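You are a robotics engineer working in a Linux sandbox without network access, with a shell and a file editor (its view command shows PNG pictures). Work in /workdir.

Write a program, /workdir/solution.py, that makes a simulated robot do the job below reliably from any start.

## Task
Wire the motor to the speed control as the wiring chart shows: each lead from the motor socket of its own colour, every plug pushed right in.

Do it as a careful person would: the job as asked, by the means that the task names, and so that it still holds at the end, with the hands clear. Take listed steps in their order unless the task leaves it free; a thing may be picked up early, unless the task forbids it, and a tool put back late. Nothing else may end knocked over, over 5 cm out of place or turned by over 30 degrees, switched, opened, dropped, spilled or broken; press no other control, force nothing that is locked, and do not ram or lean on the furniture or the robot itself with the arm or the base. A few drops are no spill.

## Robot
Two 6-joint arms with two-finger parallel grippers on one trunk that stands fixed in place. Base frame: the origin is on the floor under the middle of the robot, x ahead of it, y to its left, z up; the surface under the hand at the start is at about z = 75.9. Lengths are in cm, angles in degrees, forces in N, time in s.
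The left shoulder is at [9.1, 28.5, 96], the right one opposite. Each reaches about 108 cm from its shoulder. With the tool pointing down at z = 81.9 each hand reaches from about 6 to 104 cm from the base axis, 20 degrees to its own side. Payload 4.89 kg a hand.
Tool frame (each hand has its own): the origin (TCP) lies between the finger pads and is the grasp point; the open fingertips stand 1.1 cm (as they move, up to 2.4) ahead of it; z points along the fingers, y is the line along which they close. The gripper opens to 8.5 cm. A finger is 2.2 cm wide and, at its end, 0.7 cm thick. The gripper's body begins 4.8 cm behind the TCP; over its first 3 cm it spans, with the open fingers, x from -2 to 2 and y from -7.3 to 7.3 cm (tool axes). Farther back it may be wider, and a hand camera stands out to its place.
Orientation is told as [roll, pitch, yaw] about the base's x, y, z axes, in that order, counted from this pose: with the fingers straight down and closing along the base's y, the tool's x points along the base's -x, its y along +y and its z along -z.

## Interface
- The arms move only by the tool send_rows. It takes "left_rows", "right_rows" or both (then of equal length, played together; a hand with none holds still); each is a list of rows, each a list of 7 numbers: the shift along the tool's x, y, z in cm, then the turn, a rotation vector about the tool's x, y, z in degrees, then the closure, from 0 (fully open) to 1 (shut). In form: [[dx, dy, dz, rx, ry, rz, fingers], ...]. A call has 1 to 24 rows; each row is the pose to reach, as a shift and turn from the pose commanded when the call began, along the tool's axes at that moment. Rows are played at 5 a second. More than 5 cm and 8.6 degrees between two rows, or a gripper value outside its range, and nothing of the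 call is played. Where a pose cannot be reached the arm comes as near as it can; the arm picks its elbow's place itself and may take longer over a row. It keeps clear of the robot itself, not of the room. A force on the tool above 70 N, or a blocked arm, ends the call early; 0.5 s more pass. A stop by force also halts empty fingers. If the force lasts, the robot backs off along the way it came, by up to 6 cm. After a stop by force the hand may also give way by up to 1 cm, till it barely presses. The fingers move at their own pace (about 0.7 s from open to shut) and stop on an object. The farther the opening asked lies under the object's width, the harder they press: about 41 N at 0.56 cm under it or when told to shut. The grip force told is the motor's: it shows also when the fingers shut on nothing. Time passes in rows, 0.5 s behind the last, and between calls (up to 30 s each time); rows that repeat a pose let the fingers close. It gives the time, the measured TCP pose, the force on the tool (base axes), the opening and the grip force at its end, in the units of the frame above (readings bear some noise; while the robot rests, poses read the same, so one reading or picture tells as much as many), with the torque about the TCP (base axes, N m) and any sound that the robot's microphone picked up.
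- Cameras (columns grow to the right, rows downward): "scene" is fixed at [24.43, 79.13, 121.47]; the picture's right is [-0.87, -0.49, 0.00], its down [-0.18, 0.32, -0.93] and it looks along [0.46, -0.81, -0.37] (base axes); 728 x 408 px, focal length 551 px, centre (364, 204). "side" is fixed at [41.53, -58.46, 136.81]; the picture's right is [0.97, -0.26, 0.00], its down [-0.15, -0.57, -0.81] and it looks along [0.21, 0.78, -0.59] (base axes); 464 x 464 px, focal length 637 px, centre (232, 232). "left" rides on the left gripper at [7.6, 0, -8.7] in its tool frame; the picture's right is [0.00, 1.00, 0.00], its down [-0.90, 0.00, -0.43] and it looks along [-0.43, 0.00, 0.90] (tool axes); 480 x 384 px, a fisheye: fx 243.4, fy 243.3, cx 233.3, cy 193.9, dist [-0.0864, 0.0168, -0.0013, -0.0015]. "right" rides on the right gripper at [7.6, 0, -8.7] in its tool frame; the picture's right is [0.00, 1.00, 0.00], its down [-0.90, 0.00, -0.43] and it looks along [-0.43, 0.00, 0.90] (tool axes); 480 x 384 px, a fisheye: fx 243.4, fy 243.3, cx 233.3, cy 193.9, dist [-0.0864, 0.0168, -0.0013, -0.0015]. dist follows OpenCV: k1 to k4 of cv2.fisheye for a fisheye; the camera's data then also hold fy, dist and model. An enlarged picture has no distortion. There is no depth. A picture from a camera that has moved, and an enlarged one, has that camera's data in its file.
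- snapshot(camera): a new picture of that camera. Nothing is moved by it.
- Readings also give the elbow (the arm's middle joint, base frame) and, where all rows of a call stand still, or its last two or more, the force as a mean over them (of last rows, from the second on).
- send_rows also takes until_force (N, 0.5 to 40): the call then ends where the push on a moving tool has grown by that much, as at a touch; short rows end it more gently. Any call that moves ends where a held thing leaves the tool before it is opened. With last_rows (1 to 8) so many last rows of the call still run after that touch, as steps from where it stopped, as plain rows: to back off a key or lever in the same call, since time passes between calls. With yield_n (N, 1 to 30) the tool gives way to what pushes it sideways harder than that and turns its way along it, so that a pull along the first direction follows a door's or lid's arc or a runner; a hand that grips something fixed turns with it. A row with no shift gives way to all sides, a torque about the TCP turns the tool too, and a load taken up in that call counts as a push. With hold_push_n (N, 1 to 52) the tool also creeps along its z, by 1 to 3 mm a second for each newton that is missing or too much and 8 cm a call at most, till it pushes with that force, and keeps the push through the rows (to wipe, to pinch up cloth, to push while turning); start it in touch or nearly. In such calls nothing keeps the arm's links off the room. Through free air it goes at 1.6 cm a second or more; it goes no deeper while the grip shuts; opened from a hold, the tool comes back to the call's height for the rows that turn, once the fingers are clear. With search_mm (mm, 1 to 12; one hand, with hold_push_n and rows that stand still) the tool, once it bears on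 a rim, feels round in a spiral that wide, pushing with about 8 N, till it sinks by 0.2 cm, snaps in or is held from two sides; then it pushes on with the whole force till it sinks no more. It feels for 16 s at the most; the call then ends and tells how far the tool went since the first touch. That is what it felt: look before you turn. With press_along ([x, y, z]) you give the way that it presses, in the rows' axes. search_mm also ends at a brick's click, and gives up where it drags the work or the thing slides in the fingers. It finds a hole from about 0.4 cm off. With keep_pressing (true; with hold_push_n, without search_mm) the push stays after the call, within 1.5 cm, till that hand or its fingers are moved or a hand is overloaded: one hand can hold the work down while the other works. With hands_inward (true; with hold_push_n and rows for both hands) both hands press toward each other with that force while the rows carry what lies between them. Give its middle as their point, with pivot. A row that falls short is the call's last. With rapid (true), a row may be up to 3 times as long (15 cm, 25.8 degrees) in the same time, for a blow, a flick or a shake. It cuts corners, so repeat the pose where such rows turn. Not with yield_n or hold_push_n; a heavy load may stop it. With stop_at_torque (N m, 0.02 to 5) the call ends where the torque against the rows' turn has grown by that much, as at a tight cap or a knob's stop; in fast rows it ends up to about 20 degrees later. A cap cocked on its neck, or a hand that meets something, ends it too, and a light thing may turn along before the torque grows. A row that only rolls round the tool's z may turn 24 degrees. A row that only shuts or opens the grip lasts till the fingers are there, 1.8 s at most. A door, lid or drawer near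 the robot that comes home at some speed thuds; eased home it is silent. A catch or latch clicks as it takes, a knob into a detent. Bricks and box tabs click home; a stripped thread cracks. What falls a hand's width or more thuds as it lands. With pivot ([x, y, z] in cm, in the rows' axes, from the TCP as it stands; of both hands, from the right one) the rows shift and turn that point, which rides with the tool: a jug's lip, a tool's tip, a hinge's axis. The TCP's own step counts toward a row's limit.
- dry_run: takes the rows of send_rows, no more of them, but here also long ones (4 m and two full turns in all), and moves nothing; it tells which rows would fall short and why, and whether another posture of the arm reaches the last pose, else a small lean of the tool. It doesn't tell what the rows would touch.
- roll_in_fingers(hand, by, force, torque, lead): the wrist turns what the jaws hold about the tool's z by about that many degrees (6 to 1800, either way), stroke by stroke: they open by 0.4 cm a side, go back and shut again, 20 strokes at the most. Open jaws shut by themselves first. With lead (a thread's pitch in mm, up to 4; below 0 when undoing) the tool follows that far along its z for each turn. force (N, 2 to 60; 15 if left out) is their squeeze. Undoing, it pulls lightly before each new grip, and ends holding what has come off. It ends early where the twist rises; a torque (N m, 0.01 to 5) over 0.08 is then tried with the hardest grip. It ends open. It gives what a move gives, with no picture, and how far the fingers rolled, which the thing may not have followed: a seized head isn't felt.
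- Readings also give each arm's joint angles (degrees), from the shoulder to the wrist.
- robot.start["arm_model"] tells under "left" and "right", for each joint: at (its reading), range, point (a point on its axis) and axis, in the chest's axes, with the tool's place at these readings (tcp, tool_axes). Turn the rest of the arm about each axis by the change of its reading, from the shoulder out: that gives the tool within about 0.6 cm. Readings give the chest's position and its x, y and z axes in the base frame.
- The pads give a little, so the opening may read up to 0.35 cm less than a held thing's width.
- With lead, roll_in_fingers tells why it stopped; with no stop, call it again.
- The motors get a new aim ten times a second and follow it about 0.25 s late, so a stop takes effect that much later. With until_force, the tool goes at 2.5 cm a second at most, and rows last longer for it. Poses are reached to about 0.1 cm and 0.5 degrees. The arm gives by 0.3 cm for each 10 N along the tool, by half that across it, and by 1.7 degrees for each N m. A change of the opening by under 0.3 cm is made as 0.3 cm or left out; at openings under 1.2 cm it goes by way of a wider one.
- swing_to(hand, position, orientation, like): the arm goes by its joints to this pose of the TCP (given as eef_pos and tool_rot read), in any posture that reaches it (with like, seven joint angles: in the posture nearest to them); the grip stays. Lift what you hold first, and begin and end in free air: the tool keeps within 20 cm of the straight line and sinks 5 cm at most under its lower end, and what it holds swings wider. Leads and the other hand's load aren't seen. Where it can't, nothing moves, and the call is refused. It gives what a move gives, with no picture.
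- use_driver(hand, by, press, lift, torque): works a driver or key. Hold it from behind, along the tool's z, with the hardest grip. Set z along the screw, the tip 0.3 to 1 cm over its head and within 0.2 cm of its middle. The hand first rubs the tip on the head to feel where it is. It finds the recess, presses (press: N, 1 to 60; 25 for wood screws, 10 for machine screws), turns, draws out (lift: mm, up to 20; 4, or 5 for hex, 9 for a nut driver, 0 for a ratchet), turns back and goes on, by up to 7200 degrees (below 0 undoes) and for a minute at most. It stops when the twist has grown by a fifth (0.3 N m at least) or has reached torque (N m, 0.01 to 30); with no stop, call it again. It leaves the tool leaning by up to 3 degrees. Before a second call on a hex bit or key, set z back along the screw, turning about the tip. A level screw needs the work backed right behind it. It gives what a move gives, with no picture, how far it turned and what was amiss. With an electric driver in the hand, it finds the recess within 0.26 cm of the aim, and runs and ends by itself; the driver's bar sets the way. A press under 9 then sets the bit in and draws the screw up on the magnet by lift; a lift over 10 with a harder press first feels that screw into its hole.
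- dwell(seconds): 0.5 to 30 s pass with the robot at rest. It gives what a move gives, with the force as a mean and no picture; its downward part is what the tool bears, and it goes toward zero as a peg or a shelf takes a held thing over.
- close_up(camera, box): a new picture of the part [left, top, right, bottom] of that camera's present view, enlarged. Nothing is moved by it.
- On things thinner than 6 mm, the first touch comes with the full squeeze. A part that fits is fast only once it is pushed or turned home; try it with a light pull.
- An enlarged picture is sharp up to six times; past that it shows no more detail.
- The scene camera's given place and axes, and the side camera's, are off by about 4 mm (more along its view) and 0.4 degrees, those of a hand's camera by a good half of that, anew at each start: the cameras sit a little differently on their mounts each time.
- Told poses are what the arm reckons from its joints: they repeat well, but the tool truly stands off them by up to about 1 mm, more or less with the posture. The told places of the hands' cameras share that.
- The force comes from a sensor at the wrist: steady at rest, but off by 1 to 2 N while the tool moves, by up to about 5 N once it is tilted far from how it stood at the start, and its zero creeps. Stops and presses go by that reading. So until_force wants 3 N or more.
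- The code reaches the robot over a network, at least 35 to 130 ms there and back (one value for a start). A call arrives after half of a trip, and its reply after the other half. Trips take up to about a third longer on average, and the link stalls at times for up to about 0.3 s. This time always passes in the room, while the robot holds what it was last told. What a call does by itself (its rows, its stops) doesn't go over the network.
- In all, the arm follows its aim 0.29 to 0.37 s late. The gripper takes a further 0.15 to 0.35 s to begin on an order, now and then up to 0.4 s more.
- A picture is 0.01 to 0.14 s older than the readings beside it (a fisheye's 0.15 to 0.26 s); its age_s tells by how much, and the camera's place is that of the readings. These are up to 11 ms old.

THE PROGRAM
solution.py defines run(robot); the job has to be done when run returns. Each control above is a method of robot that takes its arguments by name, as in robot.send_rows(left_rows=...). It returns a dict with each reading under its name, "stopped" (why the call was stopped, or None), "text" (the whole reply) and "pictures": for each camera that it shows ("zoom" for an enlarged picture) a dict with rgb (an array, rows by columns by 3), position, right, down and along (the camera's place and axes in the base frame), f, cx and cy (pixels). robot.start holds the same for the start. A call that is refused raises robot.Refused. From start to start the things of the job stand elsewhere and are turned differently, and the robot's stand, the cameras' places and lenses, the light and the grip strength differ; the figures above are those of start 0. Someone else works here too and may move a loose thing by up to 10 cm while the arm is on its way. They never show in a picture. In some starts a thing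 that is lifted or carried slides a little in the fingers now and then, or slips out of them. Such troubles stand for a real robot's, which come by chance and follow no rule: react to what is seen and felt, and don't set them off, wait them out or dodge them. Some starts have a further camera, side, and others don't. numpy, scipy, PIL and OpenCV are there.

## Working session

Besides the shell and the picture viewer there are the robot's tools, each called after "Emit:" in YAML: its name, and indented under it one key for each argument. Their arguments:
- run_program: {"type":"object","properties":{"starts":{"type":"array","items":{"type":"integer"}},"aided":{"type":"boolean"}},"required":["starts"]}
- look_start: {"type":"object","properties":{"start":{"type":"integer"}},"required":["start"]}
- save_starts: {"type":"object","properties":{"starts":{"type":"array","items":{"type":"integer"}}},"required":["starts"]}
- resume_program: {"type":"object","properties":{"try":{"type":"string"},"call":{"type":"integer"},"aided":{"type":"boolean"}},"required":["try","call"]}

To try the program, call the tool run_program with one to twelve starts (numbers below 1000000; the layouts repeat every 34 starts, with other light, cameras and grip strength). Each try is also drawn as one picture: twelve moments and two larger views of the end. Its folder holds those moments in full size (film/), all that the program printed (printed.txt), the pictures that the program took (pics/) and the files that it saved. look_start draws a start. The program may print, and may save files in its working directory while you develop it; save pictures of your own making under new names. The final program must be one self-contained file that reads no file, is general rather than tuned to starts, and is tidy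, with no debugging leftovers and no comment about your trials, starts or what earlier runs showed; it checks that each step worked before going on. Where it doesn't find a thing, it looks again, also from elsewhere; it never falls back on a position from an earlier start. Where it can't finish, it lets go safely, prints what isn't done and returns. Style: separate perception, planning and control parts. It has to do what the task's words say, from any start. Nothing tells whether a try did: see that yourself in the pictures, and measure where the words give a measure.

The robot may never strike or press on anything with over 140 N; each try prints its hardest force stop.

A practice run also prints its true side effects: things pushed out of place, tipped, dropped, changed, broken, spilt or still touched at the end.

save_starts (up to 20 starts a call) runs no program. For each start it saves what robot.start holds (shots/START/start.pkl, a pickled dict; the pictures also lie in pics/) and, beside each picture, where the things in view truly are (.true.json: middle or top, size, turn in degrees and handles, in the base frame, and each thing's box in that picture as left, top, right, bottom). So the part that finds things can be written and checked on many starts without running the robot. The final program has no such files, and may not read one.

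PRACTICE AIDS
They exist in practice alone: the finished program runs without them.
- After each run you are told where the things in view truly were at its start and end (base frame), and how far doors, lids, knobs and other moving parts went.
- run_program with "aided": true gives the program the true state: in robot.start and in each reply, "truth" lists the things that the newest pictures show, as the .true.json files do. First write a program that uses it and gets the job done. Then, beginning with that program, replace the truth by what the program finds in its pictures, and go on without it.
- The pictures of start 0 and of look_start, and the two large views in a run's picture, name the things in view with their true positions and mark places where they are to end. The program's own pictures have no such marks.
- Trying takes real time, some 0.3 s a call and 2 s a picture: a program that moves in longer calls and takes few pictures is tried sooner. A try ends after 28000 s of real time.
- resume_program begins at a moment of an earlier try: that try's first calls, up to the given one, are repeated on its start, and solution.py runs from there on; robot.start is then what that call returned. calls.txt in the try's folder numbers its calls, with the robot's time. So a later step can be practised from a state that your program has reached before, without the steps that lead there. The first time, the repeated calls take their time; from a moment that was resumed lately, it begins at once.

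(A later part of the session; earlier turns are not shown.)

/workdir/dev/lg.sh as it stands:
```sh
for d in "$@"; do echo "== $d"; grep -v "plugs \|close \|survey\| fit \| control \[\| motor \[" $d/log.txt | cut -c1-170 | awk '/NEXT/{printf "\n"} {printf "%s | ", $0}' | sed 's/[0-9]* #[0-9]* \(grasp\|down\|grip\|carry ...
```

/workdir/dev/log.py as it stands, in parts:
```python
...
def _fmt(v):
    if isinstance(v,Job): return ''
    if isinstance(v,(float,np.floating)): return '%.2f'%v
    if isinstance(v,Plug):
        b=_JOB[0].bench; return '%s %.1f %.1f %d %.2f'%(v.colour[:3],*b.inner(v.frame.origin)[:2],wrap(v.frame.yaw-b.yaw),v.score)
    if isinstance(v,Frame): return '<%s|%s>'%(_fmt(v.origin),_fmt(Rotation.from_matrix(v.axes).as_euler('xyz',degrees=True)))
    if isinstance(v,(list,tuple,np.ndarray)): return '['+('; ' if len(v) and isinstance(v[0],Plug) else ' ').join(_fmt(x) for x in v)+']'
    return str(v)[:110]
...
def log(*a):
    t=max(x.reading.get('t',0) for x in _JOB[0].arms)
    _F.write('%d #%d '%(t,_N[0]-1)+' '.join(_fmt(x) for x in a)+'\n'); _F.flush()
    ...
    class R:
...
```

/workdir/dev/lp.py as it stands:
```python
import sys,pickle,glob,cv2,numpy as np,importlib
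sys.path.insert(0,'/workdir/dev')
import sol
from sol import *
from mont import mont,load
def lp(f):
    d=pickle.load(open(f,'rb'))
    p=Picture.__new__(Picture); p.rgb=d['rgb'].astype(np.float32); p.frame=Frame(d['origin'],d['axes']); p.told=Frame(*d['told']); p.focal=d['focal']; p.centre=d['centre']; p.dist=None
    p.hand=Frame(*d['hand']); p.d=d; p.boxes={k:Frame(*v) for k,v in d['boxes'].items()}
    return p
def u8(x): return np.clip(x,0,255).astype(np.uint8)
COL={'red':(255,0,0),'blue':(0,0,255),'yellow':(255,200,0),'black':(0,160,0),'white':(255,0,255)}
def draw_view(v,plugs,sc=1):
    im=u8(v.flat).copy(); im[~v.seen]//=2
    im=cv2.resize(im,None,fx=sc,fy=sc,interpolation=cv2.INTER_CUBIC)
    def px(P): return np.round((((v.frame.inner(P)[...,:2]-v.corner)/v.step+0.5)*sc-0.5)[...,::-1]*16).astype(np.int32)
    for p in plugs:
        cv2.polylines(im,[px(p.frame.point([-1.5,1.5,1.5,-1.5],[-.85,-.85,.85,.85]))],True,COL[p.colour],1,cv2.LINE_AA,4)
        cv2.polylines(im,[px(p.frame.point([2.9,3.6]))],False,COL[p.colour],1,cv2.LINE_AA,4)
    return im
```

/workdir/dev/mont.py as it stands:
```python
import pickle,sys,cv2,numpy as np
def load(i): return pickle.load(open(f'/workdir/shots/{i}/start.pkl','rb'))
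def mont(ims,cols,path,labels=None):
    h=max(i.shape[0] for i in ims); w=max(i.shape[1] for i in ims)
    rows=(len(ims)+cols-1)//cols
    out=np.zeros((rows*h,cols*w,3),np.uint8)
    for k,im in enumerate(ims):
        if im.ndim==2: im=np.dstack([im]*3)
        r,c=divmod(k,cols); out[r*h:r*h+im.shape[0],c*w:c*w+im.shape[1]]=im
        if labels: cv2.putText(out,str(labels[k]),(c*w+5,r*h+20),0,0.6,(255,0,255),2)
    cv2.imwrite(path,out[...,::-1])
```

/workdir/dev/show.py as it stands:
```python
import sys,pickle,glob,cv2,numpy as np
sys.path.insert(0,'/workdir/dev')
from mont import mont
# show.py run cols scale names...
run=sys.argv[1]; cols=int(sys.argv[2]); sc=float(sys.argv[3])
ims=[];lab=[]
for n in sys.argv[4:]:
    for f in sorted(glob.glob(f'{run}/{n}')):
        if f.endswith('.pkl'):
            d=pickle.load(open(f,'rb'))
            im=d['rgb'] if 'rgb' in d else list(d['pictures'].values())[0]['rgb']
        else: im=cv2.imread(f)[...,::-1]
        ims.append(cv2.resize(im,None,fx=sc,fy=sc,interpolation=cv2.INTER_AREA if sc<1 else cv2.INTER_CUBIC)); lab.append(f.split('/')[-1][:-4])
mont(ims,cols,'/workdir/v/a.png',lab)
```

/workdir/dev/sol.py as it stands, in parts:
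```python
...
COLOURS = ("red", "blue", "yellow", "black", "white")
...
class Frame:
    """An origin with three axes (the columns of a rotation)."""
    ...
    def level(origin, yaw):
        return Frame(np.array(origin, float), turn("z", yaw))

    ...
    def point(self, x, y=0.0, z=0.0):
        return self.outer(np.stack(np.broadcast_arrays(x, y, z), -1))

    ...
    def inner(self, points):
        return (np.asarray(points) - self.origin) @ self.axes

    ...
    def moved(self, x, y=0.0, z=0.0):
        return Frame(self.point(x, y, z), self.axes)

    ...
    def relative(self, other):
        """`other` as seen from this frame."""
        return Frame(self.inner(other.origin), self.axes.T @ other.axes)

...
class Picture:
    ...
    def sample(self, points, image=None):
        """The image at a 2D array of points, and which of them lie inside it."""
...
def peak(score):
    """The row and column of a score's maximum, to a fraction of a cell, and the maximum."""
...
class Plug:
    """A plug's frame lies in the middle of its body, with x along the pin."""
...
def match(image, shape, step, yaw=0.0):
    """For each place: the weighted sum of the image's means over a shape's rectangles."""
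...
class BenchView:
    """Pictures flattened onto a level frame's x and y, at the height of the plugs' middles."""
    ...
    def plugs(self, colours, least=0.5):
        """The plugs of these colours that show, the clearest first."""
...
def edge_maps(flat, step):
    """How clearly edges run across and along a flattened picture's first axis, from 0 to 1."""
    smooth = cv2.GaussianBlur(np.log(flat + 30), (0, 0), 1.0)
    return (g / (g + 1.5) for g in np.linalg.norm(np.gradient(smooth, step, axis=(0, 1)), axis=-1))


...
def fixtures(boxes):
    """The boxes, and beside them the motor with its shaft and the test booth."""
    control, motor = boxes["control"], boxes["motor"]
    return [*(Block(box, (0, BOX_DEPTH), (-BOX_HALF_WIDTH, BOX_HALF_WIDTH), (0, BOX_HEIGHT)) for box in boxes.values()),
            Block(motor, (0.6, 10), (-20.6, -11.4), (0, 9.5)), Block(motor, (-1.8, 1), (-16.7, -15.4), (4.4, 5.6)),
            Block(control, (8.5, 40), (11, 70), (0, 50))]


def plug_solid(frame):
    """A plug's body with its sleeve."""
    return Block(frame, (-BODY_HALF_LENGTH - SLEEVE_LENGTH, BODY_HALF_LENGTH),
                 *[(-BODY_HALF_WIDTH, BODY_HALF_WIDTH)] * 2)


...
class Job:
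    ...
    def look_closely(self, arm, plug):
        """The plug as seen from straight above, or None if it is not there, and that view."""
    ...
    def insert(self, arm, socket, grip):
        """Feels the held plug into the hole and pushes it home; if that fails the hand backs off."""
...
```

View /workdir/v/a.png

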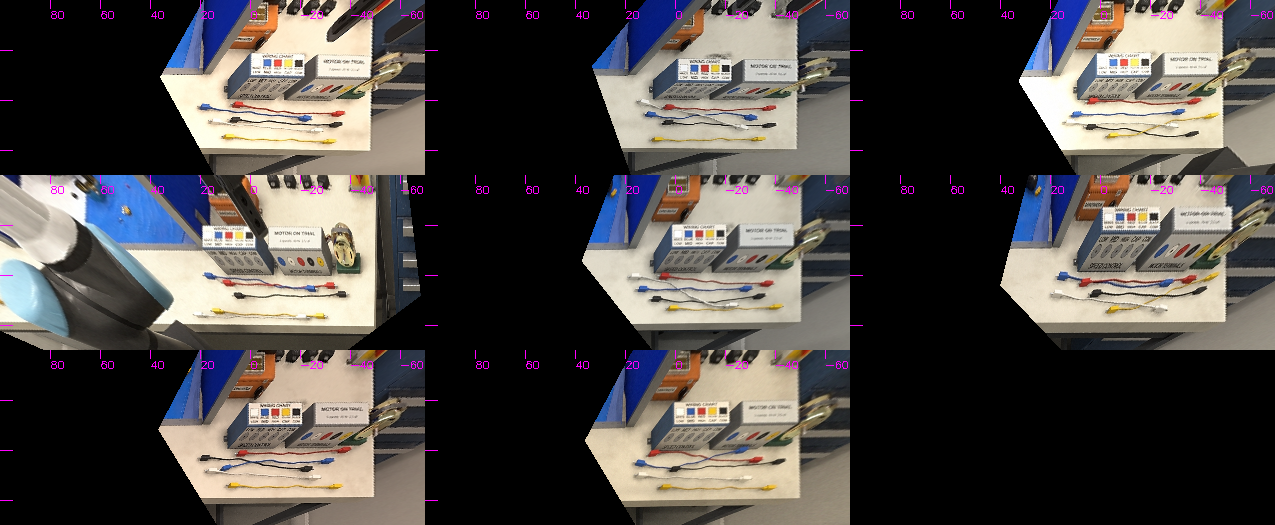

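View /workdir/runs/015_start12/film.png

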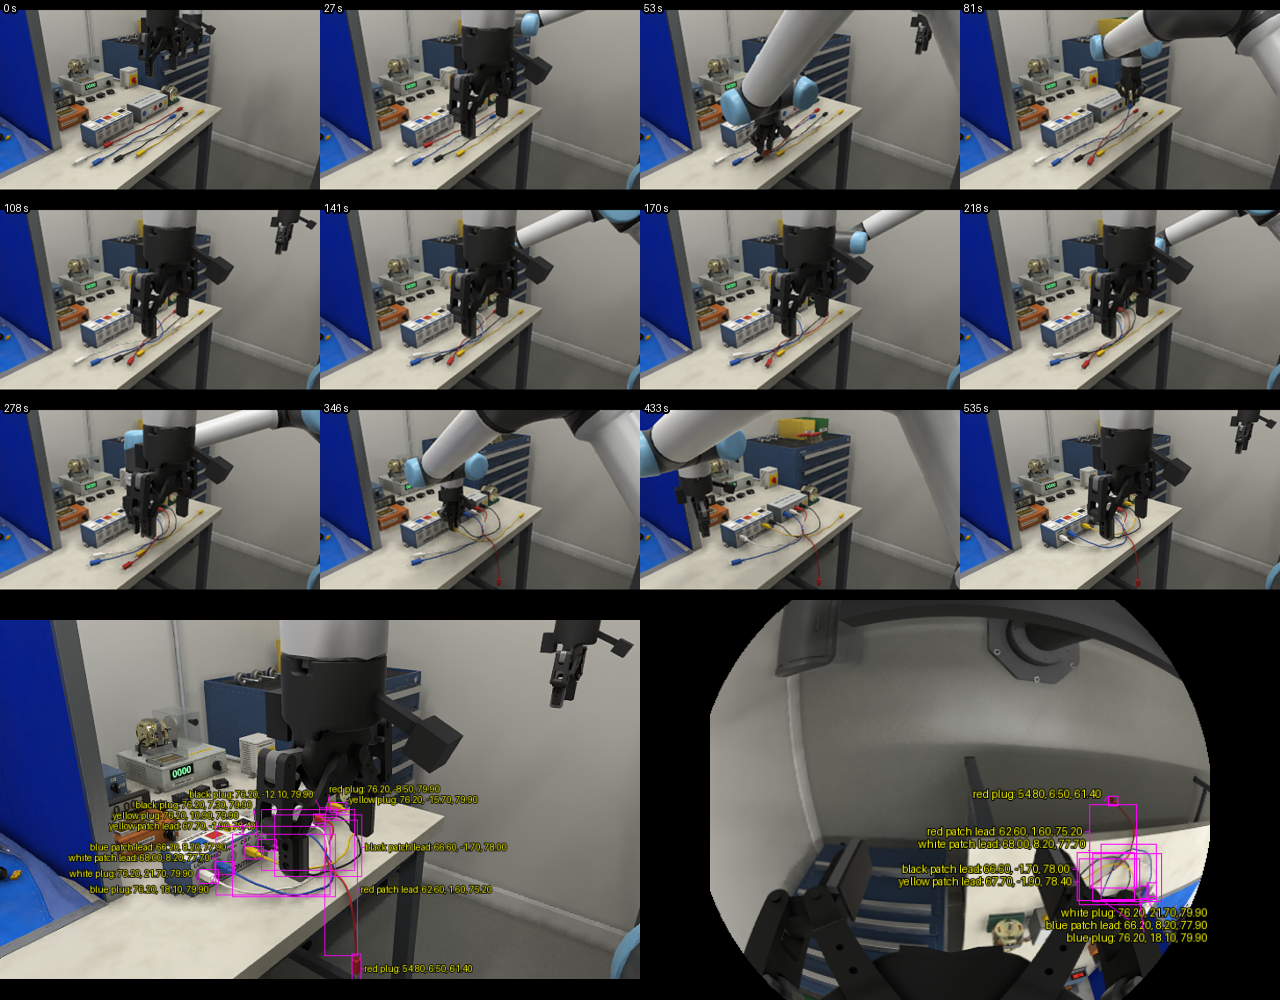

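```bash
cd /workdir; cat > /tmp/drift.py <<'E'
import re,glob,sys,numpy as np
for f in sorted(glob.glob(sys.argv[1]+'/log.txt')):
    L=open(f).read().splitlines(); views=[]; cur=None
    for l in L:
        if ' plugs ' in l: cur=[(m[0],float(m[1]),float(m[2]),int(m[3]),float(m[4])) for m in re.findall(r'(\w{3}) (-?[\d.]+) (-?[\d.]+) (-?\d+) ([\d.]+)',l.split('plugs')[1])]; cur=[c for c in cur if c[4]>0.6 and c[2]>-47]
        if ' NEXT ' in l:
            m=re.search(r'\[(\w{3}) (-?[\d.]+) (-?[\d.]+) (-?\d+) [\d.]+\] (\w+)',l); views.append((cur,(m[1],float(m[2]),float(m[3]),m[5][0])))
    out=[]
    for (a,n),(b,_) in zip(views,views[1:]):
        A=[p for p in a if p[0]==n[0] and abs(p[2]-n[2])>8]; B=[p for p in b if p[0]==n[0]]
        if len(A)==1 and len(B)==1: out.append('%s%s(%.0f,%.0f) far %.0f,%.0f>%.1f,%.0f'%(n[0],n[3].upper(),n[1],n[2],A[0][1],A[0][2],B[0][1],B[0][2]))
    print(f.split('/')[1][4:], 'minx %.1f'%min(p[1] for v,_ in views for p in v),' | '.join(out))
E
python3 /tmp/drift.py 'runs/01[245]_*'
```

```text
start1 minx -16.9 redC(-4,8) far -6,-33>-4.2,-31 | bluM(-8,-16) far -10,24>-7.7,17 | blaC(-9,7) far -9,-34>-7.2,-38 | whiM(-11,-33) far -12,8>-11.4,10 | yelM(-15,-32) far -15,9>-16.9,2
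start13 minx -16.2 blaC(-9,3) far -8,-38>-8.1,-39 | bluC(-4,20) far -6,-21>-6.5,-23 | redM(-4,-30) far -7,8>-7.5,9 | whiM(-11,-32) far -12,10>-11.2,10 | yelM(-14,-32) far -14,9>-16.2,2
start22 minx -17.2 blaC(-9,3) far -11,-38>-10.1,-41 | bluM(-6,-24) far -8,16>-7.3,17 | whiM(-12,-23) far -11,18>-12.2,14 | redM(-6,-32) far -10,9>-9.6,9 | yelC(-16,3) far -17,-38>-17.2,-35
start5 minx -19.9 bluC(-1,20) far -6,-21>-5.9,-27 | redM(-6,-26) far -6,15>-6.6,9 | whiM(-12,-28) far -16,13>-15.8,14 | blaM(-9,-30) far -9,11>-9.0,7 | yelM(-12,-39) far -17,2>-16.8,2
start11 minx -16.2 redM(-3,-35) far -4,5>-4.1,6 | bluM(-12,-14) far -10,25>-7.8,16 | blaC(-9,4) far -10,-36>-9.6,-39 | yelC(-16,-0) far -14,-41>-15.7,-36 | whiC(-12,8) far -13,-33>-14.3,-26
start16 minx -17.6 bluM(-6,-21) far -1,20>-1.4,16 | redM(-4,-35) far -8,6>-7.1,6 | blaC(-11,2) far -9,-38>-9.3,-40 | whiM(-12,-30) far -12,11>-11.3,12 | yelM(-15,-33) far -16,8>-17.6,2
start19 minx -17.3 bluM(-6,-30) far -6,11>-6.8,12 | blaC(-9,7) far -9,-34>-10.1,-33 | redC(-12,-1) far -0,-39>-2.3,-32 | whiC(-12,10) far -12,-32>-13.8,-25 | yelC(-17,4) far -16,-37>-15.5,-36
start2 minx -18.0 bluC(-2,22) far -6,-19>-4.8,-24 | redC(-4,12) far -1,-29>-0.8,-32 | whiM(-12,-18) far -10,23>-10.2,14 | blaM(-9,-28) far -14,8>-14.6,6 | yelM(-15,-30) far -16,11>-18.0,1
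start3 minx -18.2 redM(-4,-37) far -4,4>-2.4,5 | blaC(-10,4) far -10,-37>-10.3,-37 | bluC(-6,11) far -8,-29>-7.2,-29 | whiC(-2,14) far -12,-26>-11.9,-26 | yelM(-16,-32) far -16,8>-18.2,1
start6 minx -18.0 redC(-4,4) far -5,-36>-4.8,-33 | bluC(-4,15) far -8,-25>-7.6,-28 | blaM(-9,-33) far -10,8>-9.6,7 | whiM(-13,-36) far -14,5>-12.6,9 | yelM(-17,-35) far -17,6>-18.0,2
start7 minx -16.8 redC(-1,14) far -2,-27>-1.5,-28 | whiM(-13,-18) far -3,22>-5.1,12 | bluM(-6,-26) far -11,15>-11.4,14 | blaC(-10,7) far -10,-34>-9.9,-34 | yelC(-16,10) far -17,-31>-16.2,-34
start9 minx -18.2 blaC(-9,4) far -8,-37>-7.4,-38 | redC(-4,8) far -4,-32>-3.4,-32 | bluC(-1,16) far -6,-25>-6.4,-26 | whiM(-14,-23) far -17,17>-17.9,12 | yelM(-15,-28) far -15,12>-16.3,2
start10 minx -19.9 bluM(-6,-20) far -6,21>-6.8,16 | blaC(-9,6) far -10,-35>-9.8,-42 | whiM(-11,-24) far -12,17>-11.7,14 | redM(-6,-31) far -7,10>-6.2,10 | yelC(-14,4) far -16,-37>-15.6,-37
start12 minx -16.2 bluM(-7,-26) far -7,15>-6.2,15 | whiM(-13,-20) far -2,18>-3.4,12 | redM(-5,-32) far -15,8>-14.4,9 | blaM(-10,-32) far -10,9>-10.4,7 | yelC(-7,3) far -16,-35>-16.2,-35
start14 minx -15.6 blaC(-9,1) far -9,-40>-8.7,-40 | bluM(-7,-22) far -6,18>-5.7,19 | redM(-2,-30) far -8,11>-7.3,11 | whiM(-11,-27) far -10,14>-9.9,13 | yelC(-15,11) far -15,-30>-15.1,-32
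start15 minx -18.3 bluM(-6,-30) far -8,11>-6.9,13 | blaC(-8,2) far -11,-39>-10.8,-40 | redC(-3,10) far -7,-30>-6.4,-33 | whiM(-12,-30) far -12,11>-11.6,11 | yelM(-15,-32) far -17,9>-18.3,1
start17 minx -17.4 blaC(-9,3) far -8,-38>-8.2,-39 | yelC(-16,-4) far -3,-42>-6.0,-35 | redC(-5,7) far -4,-34>-2.6,-31 | bluC(-2,16) far -6,-25>-6.5,-26 | whiM(-15,-22) far -9,18>-9.5,13
start18 minx -16.5 bluM(-3,-19) far 2,22>-3.2,14 | redC(-4,3) far -8,-38>-7.7,-34 | yelC(-14,1) far -14,-40>-14.5,-36 | whiM(-11,-25) far -10,16>-10.4,14 | blaC(-16,9) far -16,-32>-15.7,-36
start19 minx -17.2 blaC(-9,7) far -9,-34>-7.8,-37 | bluM(-6,-30) far -6,11>-6.8,11 | redM(-6,-32) far -9,8>-8.4,10 | whiC(-12,9) far -12,-32>-13.6,-25 | yelM(-15,-37) far -17,3>-17.1,2
start20 minx -15.9 redC(-2,4) far -1,-36>-3.3,-30 | blaC(-4,19) far -9,-21>-8.7,-20 | bluC(-8,11) far -11,-30>-10.1,-29 | whiC(-9,16) far -12,-24>-12.1,-25 | yelC(-15,8) far -16,-33>-15.6,-34
start21 minx -18.0 bluM(-6,-24) far -0,16>0.1,14 | redM(-2,-38) far -8,3>-7.2,4 | blaM(-8,-33) far -10,8>-10.1,6 | yelC(-13,4) far -16,-37>-16.2,-36 | whiC(-14,14) far -17,-26>-18.0,-24
start23 minx -16.0 blaC(-8,1) far -6,-40>-5.5,-39 | redC(-8,9) far -5,-31>-4.3,-32 | bluM(-8,-22) far -4,18>-3.9,17 | whiM(-11,-27) far -10,8>-10.8,7 | yelC(-15,5) far -16,-36>-15.9,-36
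```

```bash
cd /workdir
sh dev/lg.sh runs/015_start23 | grep whi | cut -c1-900; sh dev/lg.sh runs/015_start19 | grep whi | cut -c1-900; ls runs/015_start23 | sed -n 54,80p | tr '\n' ' '; ls runs/015_start19 | sed -n 58,72p | tr '\n' ' '
```

```text
336 #55 NEXT  [whi -14.2 -25.9 72 0.69] motor 0 | grasp right [2.4 0.44 0 <[0.25 0 -2.22]|[0 0 0]>] | down [0 -0.04 -0.03] | grip 1.3 34.8 | held [-0.58 -0.04 -0.1 -2.87] 0.75 | held [-0.63 0 0.06 4.92] 0.78 | held [-0.63 -0.07 0.06 4.83] 0.68 | hole 0.01 1.1 | probe 0 0.04 [-0.7 0.1 0.19] True | probe 0 0.18 [0.32 -0.01 0.13] | push 0.23 | 378 #60 rock 0.43 [-23.1 -1.8 5.6] | held [-0.06 0.04 -0.04 -3.17] 0.75 | held [-0.03 -0.08 0.05 0.39] 0.75 | held [-0.08 -0.07 0.04 0.15] 0.79 | spot <[-8.5 -26.96 0.65]|[0 0 80.33]> | 
406 #66 NEXT  [whi -10.2 -27.3 25 0.68] motor 1 | grasp right [2.4 0.53 0 <[-0.1 0 -2.22]|[0 0 0]>] | down [0.02 0.06 -0.08] | grip 1.33 35.4 | held [-0.45 -0.05 0.05 4.25] 0.63 | held [-0.45 -0.07 0.07 5.99] 0.73 | held [-0.41 -0.05 0.05 6.11] 0.64 | spot <[-11.0 -26.91 0.65]|[0 0 -90]> | 
450 #73 NEXT  [whi -10.7 -27.0 -119 0.81] motor 2 | grasp right [2.4 0.97 0 <[0.25 0 -2.22]|[0 6.0 0]>] | down [-0.1 -0.06 -0.02] | grip 1.33 35.3 | held [0.49 -0.08 0.02 5.05] 1.0 | held [0.48 -0.09 0.02 5.27] 0.95 | held [0.38 -0.06 0.02 5.6] 0.84 | hole 0.01 1.28 | probe 0 0.04 [0.54 0.01 -0.07] | push 1.54 True | 
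580 #93 NEXT  [whi -10.9 7.1 74 0.68] control 0 | grasp left [2.4 0.06 0 <[0.25 0 -2.22]|[0 0 0]>] | down [-0.01 0.02 0.04] | grip 1.33 34.7 | held [-0.08 0.04 0.01 0.06] 0.76 | hole 0.03 1.22 | probe 0 0.04 [0.63 0.06 0] | push 1.38 True | 
326 #53 NEXT  [whi -12.3 9.4 90 0.75] control 0 | grasp left [2.4 0.3 0 <[0.25 0 -2.22]|[0 6.0 0]>] | down [-0.02 0 -0.03] | grip 1.33 34.8 | held [0.02 -0.04 0.04 0.14] 1.07 | hole -0.04 1.15 | probe 0 0.04 [0.46 -0.02 0.03] | push 1.4 True | 
364 #59 NEXT  [whi -13.6 -25.4 -78 0.75] motor 0 | grasp left [2.4 0.16 0 <[0.25 0 -2.22]|[0 0 0]>] | down [0 -0.04 -0.01] | grip 1.33 35.5 | held [-0.19 -0.12 0.02 6.59] 0.8 | held [-0.1 -0.11 0.04 7.18] 0.78 | held [0.07 0.02 -0.02 5.54] 0.77 | hole -0.1 1.0 | probe 0 0.04 [-0.28 -0.26 -0.16] True | probe 0 0.18 [0.09 -0.22 0.15] True | probe 0 -0.1 [0.23 -0.21 -0.18] True | probe 0 0.32 [-0.22 -0.05 0.3] True | probe 0.15 0.08 [-0.12 -0.08 -0.03] True | probe -0.15 0.08 [0.03 -0.41 0.01] True | probe 0 -0.25 [-0.02 -0.2 -0.36] True | held [0.09 0.03 0.06 -8.87] 0.46 | held [-0.07 0.12 -0.01 -5.51] 0.6 | hole -0.02 1.16 | probe 0 0.04 [-0.04 -0.11 -0.07] True | probe 0 0.18 [0.04 -0.14 0.05] True | probe 0 -0.1 [-0.02 -0.12 -0.22] True | probe 0 0.32 [-0.03 -0.12 0.17] True | probe 0.15 0.08 [-0.17 -0.01 -0.02] True | probe -0.15 0.08 [0.18 -0.33 -0.01] True | probe 0 -0.25 [-0.12 -0.0
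489 #70 NEXT  [whi -13.2 -27.2 -109 0.8] motor 1 | grasp left [2.4 0 0 <[0.25 0 -2.22]|[0 0 0]>] | down [-0.04 -0.04 -0.03] | grip 1.33 34.9 | held [-0.03 -0.02 0.03 -0.49] 0.82 | hole -0.02 1.29 | probe 0 0.04 [0.45 0.02 0] | push 1.45 True | 
053_find_plugs.pkl 054_find_plugs.pkl 055_find_plugs.pkl 056_look_closely.pkl 057_check_grip.pkl 058_check_grip.pkl 059_check_grip.pkl 060_look_at_hole.pkl 061_check_grip.pkl 062_check_grip.pkl 063_check_grip.pkl 064_find_plugs.pkl 065_find_plugs.pkl 066_find_plugs.pkl 067_look_closely.pkl 068_check_grip.pkl 069_check_grip.pkl 070_check_grip.pkl 071_find_plugs.pkl 072_find_plugs.pkl 073_find_plugs.pkl 074_look_closely.pkl 075_check_grip.pkl 076_check_grip.pkl 077_check_grip.pkl 078_look_at_hole.pkl 079_find_plugs.pkl 057_find_plugs.pkl 058_find_plugs.pkl 059_find_plugs.pkl 060_look_closely.pkl 061_check_grip.pkl 062_check_grip.pkl 063_check_grip.pkl 064_look_at_hole.pkl 065_check_grip.pkl 066_check_grip.pkl 067_look_at_hole.pkl 068_find_plugs.pkl 069_find_plugs.pkl 070_find_plugs.pkl 071_look_closely.pkl 
```

```bash
cd /workdir; rm -f v/a.png; mkdir -p /tmp/x; rm -f /tmp/x/*; for n in 056 057 058 060 061 067 068 074 075; do cp runs/015_start23/$n*.pkl /tmp/x/a$n.pkl; done;  for n in 060 061 063 064 065 067; do cp runs/015_start19/$n*.pkl /tmp/x/b$n.pkl; done; python3 dev/show.py /tmp/x 5 0.66 '*.pkl'; grep "#5[67] \|#6[78] " runs/015_start23/log.txt | cut -c1-200;  grep "#6[0-7] " runs/015_start19/log.txt | cut -c1-200 | grep -v probe
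```

```text
340 #56 close  [whi -14.3 -25.5 80 0.69]
340 #56 grasp right [2.40 0.44 0 <[0.25 0.00 -2.22]|[0.00 0.00 0.00]>]
346 #56 down [0.00 -0.04 -0.03] False
348 #56 grip 1.30 34.80
357 #56 carry True 1.33 None
357 #57 held [-0.58 -0.04 -0.10 -2.87] 0.75
358 #57 carry True 1.33 None
409 #67 close  [whi -10.2 -26.9 -145 0.76]
409 #67 grasp right [2.40 0.53 0 <[-0.10 -0.00 -2.22]|[0.00 0.00 0.00]>]
420 #67 down [0.02 0.06 -0.08] False
422 #67 grip 1.33 35.40
431 #67 carry True 1.33 None
431 #68 held [-0.45 -0.05 0.05 4.25] 0.63
433 #68 carry True 1.33 None
369 #60 close  [whi -13.7 -25.1 98 0.75; bla -14.1 -23.2 -58 0.41]
369 #60 grasp left [2.40 0.16 0 <[0.25 -0.00 -2.22]|[0.00 0.00 0.00]>]
380 #60 down [0.00 -0.04 -0.01] False
381 #60 grip 1.33 35.50
389 #60 carry True 1.33 None
389 #61 held [-0.19 -0.12 0.02 6.59] 0.80
391 #61 carry True 1.33 None
391 #62 held [-0.10 -0.11 0.04 7.18] 0.78
393 #62 carry True 1.33 None
393 #63 held [0.07 0.02 -0.02 5.54] 0.77
400 #63 carry True 1.33 None
400 #64 hole -0.10 1.00
434 #64 carry True 1.28 None
434 #65 held [0.09 0.03 0.06 -8.87] 0.46
436 #65 carry True 1.28 None
436 #66 held [-0.07 0.12 -0.01 -5.51] 0.60
443 #66 carry True 1.28 None
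443 #67 hole -0.02 1.16
473 #67 spot <[-13.50 -28.09 0.65]|[0.00 0.00 90.00]>
480 #67 carry True 1.33 None
```

View /workdir/v/a.png

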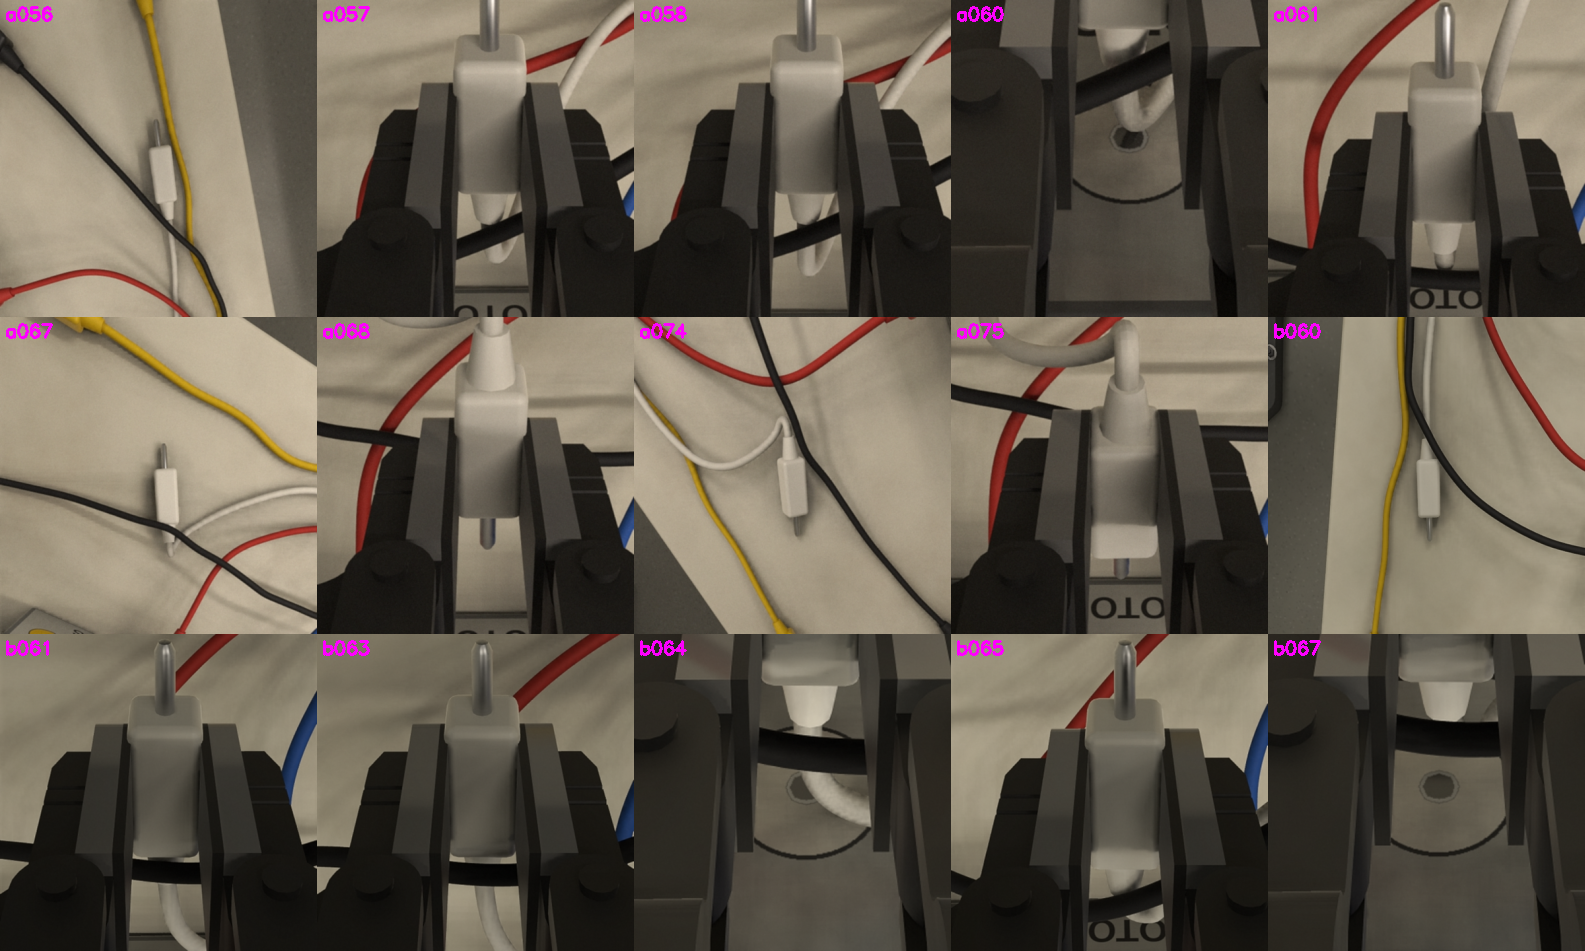

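```bash
cd /workdir; cat > /tmp/c0.py <<'E'
import sys; sys.path.insert(0,'/workdir/dev')
from lp import *
p=lp('/workdir/runs/015_start23/056_look_closely.pkl')
for t in p.d['truth']:
    if 'plug' in t['name']: print(t)
print(p.d['note'], p.boxes['control'].yaw)
p=lp('/workdir/runs/015_start19/060_look_closely.pkl')
for t in p.d['truth']:
    if 'white plug' in t['name']: print(t)
print(p.d['note']['plug'], p.boxes['control'].yaw)
E
python3 /tmp/c0.py; ls runs/01[245]*/*look_closely.pkl | wc -l; sed -n 1,60p src/30_boxes.py
```

```text
{'name': 'yellow plug', 'centre': [67.7, 19.4, 76.5], 'size': [1.3, 1.3, 5.4], 'yaw': 52.0, 'tilt': 90, 'foot_top_z': [75.9, 77.2]}
{'name': 'yellow plug', 'centre': [66.6, -21.6, 76.5], 'size': [1.3, 1.3, 5.4], 'yaw': -82.0, 'tilt': 90, 'foot_top_z': [75.9, 77.2]}
{'name': 'white plug', 'centre': [72.4, 28.8, 76.5], 'size': [1.3, 1.3, 5.4], 'yaw': 70.0, 'tilt': 90, 'foot_top_z': [75.9, 77.2]}
{'name': 'white plug', 'centre': [68.1, -11.9, 76.5], 'size': [1.3, 1.3, 5.4], 'yaw': 105.0, 'tilt': 90, 'foot_top_z': [75.9, 77.2]}
{'name': 'black plug', 'centre': [81.2, 7.3, 79.9], 'size': [1.3, 1.3, 5.4], 'yaw': -78.0, 'tilt': 90, 'foot_top_z': [79.2, 80.6]}
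{'name': 'black plug', 'centre': [75.2, -21.3, 76.5], 'size': [1.3, 1.3, 5.4], 'yaw': -94.0, 'tilt': 90, 'foot_top_z': [75.9, 77.2]}
{'name': 'blue plug', 'centre': [81.2, 18.1, 79.9], 'size': [1.3, 1.3, 5.4], 'yaw': 40.0, 'tilt': 89, 'foot_top_z': [79.2, 80.6]}
{'name': 'blue plug', 'centre': [81.2, -1.3, 79.9], 'size': [1.3, 1.3, 5.4], 'yaw': -38.0, 'tilt': 90, 'foot_top_z': [79.2, 80.6]}
{'name': 'red plug', 'centre': [81.2, 14.5, 79.9], 'size': [1.3, 1.3, 5.4], 'yaw': 111.0, 'tilt': 90, 'foot_top_z': [79.2, 80.6]}
{'name': 'red plug', 'centre': [81.2, -8.5, 79.9], 'size': [1.3, 1.3, 5.4], 'yaw': 87.0, 'tilt': 90, 'foot_top_z': [79.2, 80.6]}
{'plug': ('white', array([ 68.20260702, -11.52654063,  76.55      ]), array([[ 0.30573824, -0.95211561,  0.        ],
       [ 0.95211561,  0.30573824,  0.        ],
       [ 0.        ,  0.        ,  1.        ]])), 'socket': ('white', array([82.44169306, -4.94201896, 79.84636955]), array([[ 0.99999757,  0.00220523,  0.        ],
       [-0.00220523,  0.99999757, -0.        ],
       [-0.        ,  0.        ,  1.        ]]))} 0.0813109930388463
{'name': 'white plug', 'centre': [42.0, 58.6, 79.9], 'size': [1.3, 1.3, 5.4], 'yaw': 78.0, 'tilt': 90, 'foot_top_z': [79.2, 80.6]}
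{'name': 'white plug', 'centre': [56.4, 26.9, 76.5], 'size': [1.3, 1.3, 5.4], 'yaw': -118.0, 'tilt': 90, 'foot_top_z': [75.9, 77.2]}
('white', array([56.33576459, 26.88696064, 76.55      ]), array([[ 0.83327252,  0.55286246,  0.        ],
       [-0.55286246,  0.83327252,  0.        ],
       [ 0.        ,  0.        ,  1.        ]])) 45.08316067545981
287
def find_motor_box(picture, control):
    """The motor's terminal box, which stands in line with the speed control, or None."""
    step = 0.2
    y, z = np.meshgrid(np.arange(-50, 50, step), np.arange(2.4, 5.7, step))
    face, inside = picture.sample(control.point(0, y, z))
    face = cv2.blur(face, (6, 6))
    strength = {colour: value * inside for colour, value in hues(face).items()}
    stride = round(SOCKET_PITCH / step)
    row = lambda image: np.stack([np.roll(image, -k * stride, 1) for k in range(-2, 3)])
    score = sum(row(value).max(0) for value in strength.values())
    score -= 0.5 * np.maximum(row(sum(strength.values())).sum(0) - 3, 0)
    score[:, np.abs(y[0]) < 2 * BOX_HALF_WIDTH] = 0
    discs = row(face)
    fits = np.zeros_like(score)
    for i, j in zip(*np.nonzero(score > 2.0)):
        fits[i, j] = score[i, j] * name_colours(discs[:, i, j])[1]
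    fits = cv2.blur(fits, (5, 5))
    if fits.max() < 0.8:
        return None
    return control.moved(0, y.flat[fits.argmax()])


def socket_points(box):
    return box.point(0, SOCKET_PITCH * np.arange(-2, 3), SOCKET_HEIGHT)


def edge_field(flat, step):
    """A flattened picture's edges as complex numbers that point to the bright side, up to 1 long."""
    grey = cv2.GaussianBlur(np.log(flat.mean(-1) + 20), (0, 0), 0.04 / step)
    dy, dx = np.gradient(grey, step)
    return (dx + 1j * dy) / (np.hypot(dx, dy) + 0.5)


def ring_response(edges, radius, width, step, order):
    """For each place, how well edges follow a circle round it; order 2 takes either side as bright."""
    half = int((radius + 2.5 * width) / step) + 1
    v, u = np.mgrid[-half:half + 1, -half:half + 1] * step
    ring = np.exp(-0.5 * ((np.hypot(u, v) - radius) / width) ** 2)
    ring = ring / ring.sum() * np.exp(1j * order * np.arctan2(v, u))
    edges = edges ** order
    return cv2.filter2D(edges.real, -1, ring.real) + cv2.filter2D(edges.imag, -1, ring.imag)


def peak(score):
    """The row and column of a score's maximum, to a fraction of a cell, and the maximum."""
    index = np.array(np.unravel_index(score.argmax(), score.shape))
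    place = index.astype(float)
    for axis, unit in enumerate(np.eye(score.ndim, dtype=int)):
        if 0 < index[axis] < score.shape[axis] - 1:
            low, top, high = (score[tuple(index + k * unit)] for k in (-1, 0, 1))
            place[axis] += 0.5 * (high - low) / max(2 * top - low - high, 1e-9)
    return place, float(score.max())


def find_sockets(picture, box, leeway):
    """Where the five sockets appear (pixels) and how clearly, given the box to within `leeway`."""
    step = 0.04
    y, z = np.meshgrid(np.arange(-275, 276) * step, SOCKET_HEIGHT + np.arange(-90, 91) * step)
    face, inside = picture.sample(box.point(0, y, z))
    edges = edge_field(face, step) * inside
```

```bash
cd /workdir; cat > /tmp/c1.py <<'E'
import sys; sys.path.insert(0,'/workdir/dev')
from lp import *
D=[]
for f in sorted(glob.glob('/workdir/runs/01[245]*/*look_closely.pkl')):
    p=lp(f); c,o,a=p.d['note']['plug']; fr=Frame(o,a)
    solids=fixtures(p.boxes)+[plug_solid(Frame(s[2],s[3]).moved(-1.5)) for s in p.d['sockets'] if s[4]]
    v=BenchView([p],fr,(-7,7),(-7,7),0.08,solids)
    found=v.plugs(COLOURS,least=0.4)
    again=next(filter(Plug(c,fr,1).is_same,found),None)
    T=[np.array(t['centre']) for t in p.d['truth'] or [] if t['name']==c+' plug']
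    if again is None: print('none',f); continue
    t=min(T,key=lambda t:np.linalg.norm(t-again.frame.origin)) if T else None
    D.append((f,c,again.frame.origin,again.frame.axes,again.score,t))
pickle.dump(D,open('/tmp/closeset.pkl','wb'))
step=0.04
x,y=np.meshgrid(np.arange(-100,101)*step,np.arange(-40,41)*step,indexing='ij')
ims=[]
for col in COLOURS:
    A=[];B=[];F=[]
    for f,c,o,a,s,t in D:
        if c!=col: continue
        flat=lp(f).sample(Frame(o,a).point(x,y))[0]; cw,lw=edge_maps(flat,step); A.append(cw);B.append(lw);F.append(flat)
    for M in (np.mean(F,0),np.dstack([np.mean(A,0)*255]*3),np.dstack([np.mean(B,0)*255]*3)):
        ims.append(cv2.resize(u8(M)[::-1],None,fx=1.3,fy=2.6,interpolation=cv2.INTER_CUBIC))
    E=np.array([Frame(o,a).inner(t) for f,c,o,a,s,t in D if c==col and t is not None]); print(col,len(E),np.median(E,0).round(2),E.std(0).round(2),np.abs(E-np.median(E,0)).max(0).round(2))
mont(ims,15,'/workdir/v/a.png')
E
rm -f v/a.png; time python3 /tmp/c1.py
```

```text
red 93 [ 0.21 -0.02 -0.05] [0.14 0.09 0.04] [0.71 0.32 0.2 ]
blue 54 [ 0.18  0.01 -0.05] [0.08 0.08 0.04] [0.25 0.18 0.2 ]
yellow 45 [ 0.16  0.03 -0.05] [0.08 0.07 0.01] [0.26 0.17 0.1 ]
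black 47 [ 0.15  0.04 -0.05] [0.14 0.09 0.04] [0.53 0.2  0.2 ]
white 48 [ 0.21  0.01 -0.05] [0.19 0.07 0.08] [1.06 0.16 0.5 ]
real	2m57.154s
user	2m53.476s
sys	0m2.540s
```

View /workdir/v/a.png

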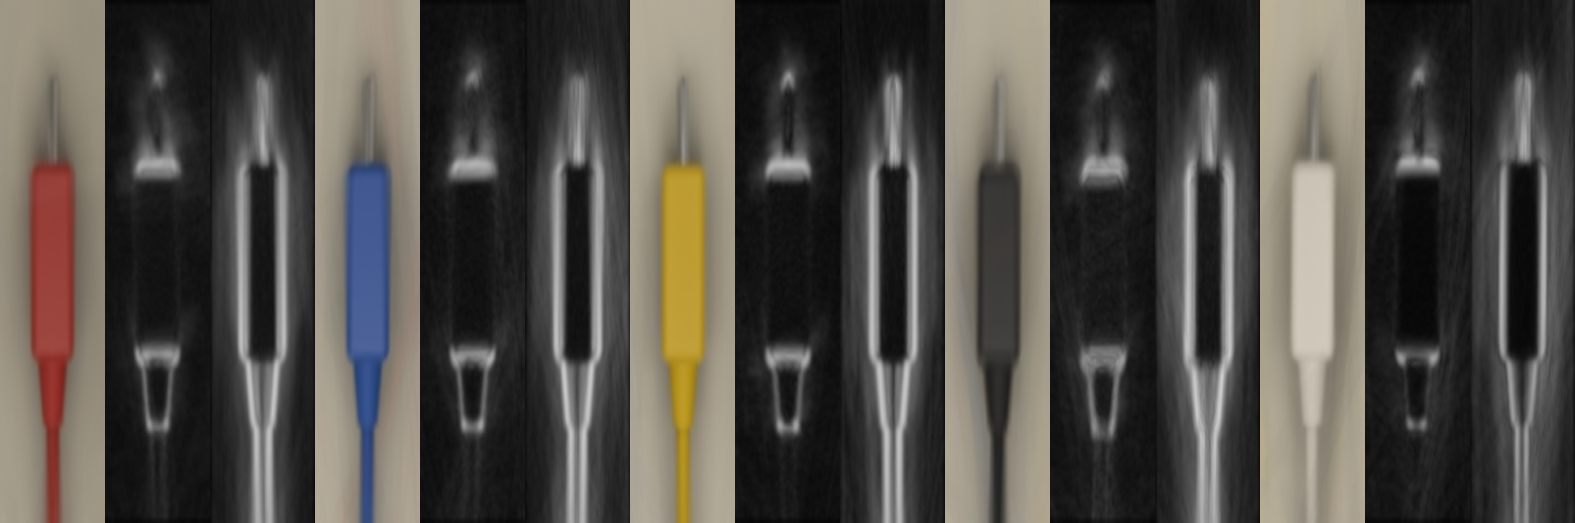

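```bash
cd /workdir; cat > /tmp/c2.py <<'E'
import sys,time; sys.path.insert(0,'/workdir/dev')
from lp import *
OUT_C=((0.4,(1.47,1.53),(0.15,0.55)),(0.3,(-1.53,-1.47),(-1,0.55)),(0.2,(2.8,2.9),(-1,0.1)),(0.15,(-2.53,-2.47),(-1,0.28)),(-0.5,(-1.2,1.2),(-1,0.45)))
OUT_L=((1.0,(-1.4,1.4),(0.61,0.68)),(-0.4,(-1.2,1.2),(-1,0.35)),(0.6,(1.65,2.75),(-1,0.16)),(-0.4,(1.7,2.5),(0.32,0.6)),
       (0.25,(-2.0,-1.6),(0.36,0.44)),(0.2,(-2.45,-2.0),(0.29,0.37)),(-0.4,(-2.3,-1.65),(-1,0.14)),(-0.3,(3.1,3.9),(-1,0.25)),(0.15,(-3.6,-2.6),(0.16,0.24)))
def fit_outline(picture, rough, full=False):
    step=0.04
    x,y=np.meshgrid(np.arange(-130,131)*step,np.arange(-35,36)*step,indexing='ij')
    scores=[]
    yaws=np.arange(-12,13,3.)
    for about in (0,180):
        S=[]
        for yaw in yaws:
            cw,lw=edge_maps(picture.sample(Frame.level(rough.origin,rough.yaw+about+yaw).point(x,y))[0],step)
            S.append((match(cw,OUT_C,step)+match(lw,OUT_L,step))[100:161,23:48])
        (k,i,j),c=peak(np.array(S))
        scores.append((c,Frame.level(rough.origin,rough.yaw+about+3*k-12).moved((i-30)*step,(j-12)*step)))
    return scores
if __name__=='__main__':
  D=pickle.load(open('/tmp/closeset.pkl','rb')); R=[]; t0=time.time()
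  for f,c,o,a,s,t in D:
    sc=fit_outline(lp(f),Frame(o,a)); R.append((f,c,Frame(o,a),s,t,sc))
  print((time.time()-t0)/len(D))
  for col in COLOURS:
    E=np.array([max(sc,key=lambda v:v[0])[1].inner(t) for f,c,fr,s,t,sc in R if c==col and t is not None]); 
    M=np.array([abs(sc[0][0]-sc[1][0]) for f,c,fr,s,t,sc in R if c==col]); B=np.array([max(sc[0][0],sc[1][0]) for f,c,fr,s,t,sc in R if c==col])
    print(col,np.median(E,0).round(2),E.std(0).round(2),np.abs(E-np.median(E,0)).max(0).round(2),'margin',np.sort(M)[:4].round(2),np.median(M).round(2),'best',np.sort(B)[:4].round(2),np.median(B).round(2))
  def odd(r):
    f,c,fr,s,t,sc=r; b=max(sc,key=lambda v:v[0])[1]; d=fr.relative(b)
    return max(np.linalg.norm(d.origin)/0.35,abs(d.yaw)/6,0.3/abs(sc[0][0]-sc[1][0]+1e-6))
  R.sort(key=lambda r:-odd(r)); ims=[];lab=[]
  x,y=np.meshgrid(np.arange(130,-131,-1)*.03,np.arange(65,-66,-1)*.03,indexing='ij')
  for f,c,fr,s,t,sc in R[:36]:
    b=max(sc,key=lambda v:v[0])[1]; im=u8(lp(f).sample(b.point(x,y))[0]); d=fr.relative(b)
    cv2.rectangle(im,(65-22,130-50),(65+22,130+50),(0,255,0),1)
    cv2.putText(im,'%.2f %.2f'%(sc[0][0],sc[1][0]),(2,12),0,.45,(255,0,255)); cv2.putText(im,'%.1f %.1f %d'%(*d.origin[:2],d.yaw),(2,255),0,.45,(255,0,255))
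    ims.append(im)
  mont(ims,12,'/workdir/v/a.png')
E
rm -f v/a.png; time python3 /tmp/c2.py
```

```text
0.19864944049290248
red [ 0.19  0.01 -0.05] [0.05 0.06 0.04] [0.12 0.16 0.2 ] margin [0.25 0.31 0.35 0.36] 0.61 best [1.3  1.33 1.43 1.46] 1.79
blue [ 0.17  0.   -0.05] [0.05 0.06 0.04] [0.14 0.16 0.2 ] margin [0.22 0.37 0.41 0.42] 0.64 best [1.48 1.62 1.64 1.65] 1.83
yellow [ 0.18  0.01 -0.05] [0.05 0.06 0.01] [0.16 0.16 0.1 ] margin [0.48 0.5  0.52 0.52] 0.65 best [1.67 1.69 1.7  1.72] 1.83
black [ 0.18  0.01 -0.05] [0.05 0.06 0.04] [0.12 0.15 0.2 ] margin [0.33 0.42 0.45 0.47] 0.66 best [1.67 1.7  1.72 1.78] 1.89
white [ 0.2  -0.01 -0.05] [0.06 0.06 0.08] [0.15 0.19 0.5 ] margin [0.03 0.28 0.28 0.33] 0.69 best [1.17 1.5  1.57 1.63] 1.74
real	0m57.731s
user	0m57.695s
sys	0m0.143s
```

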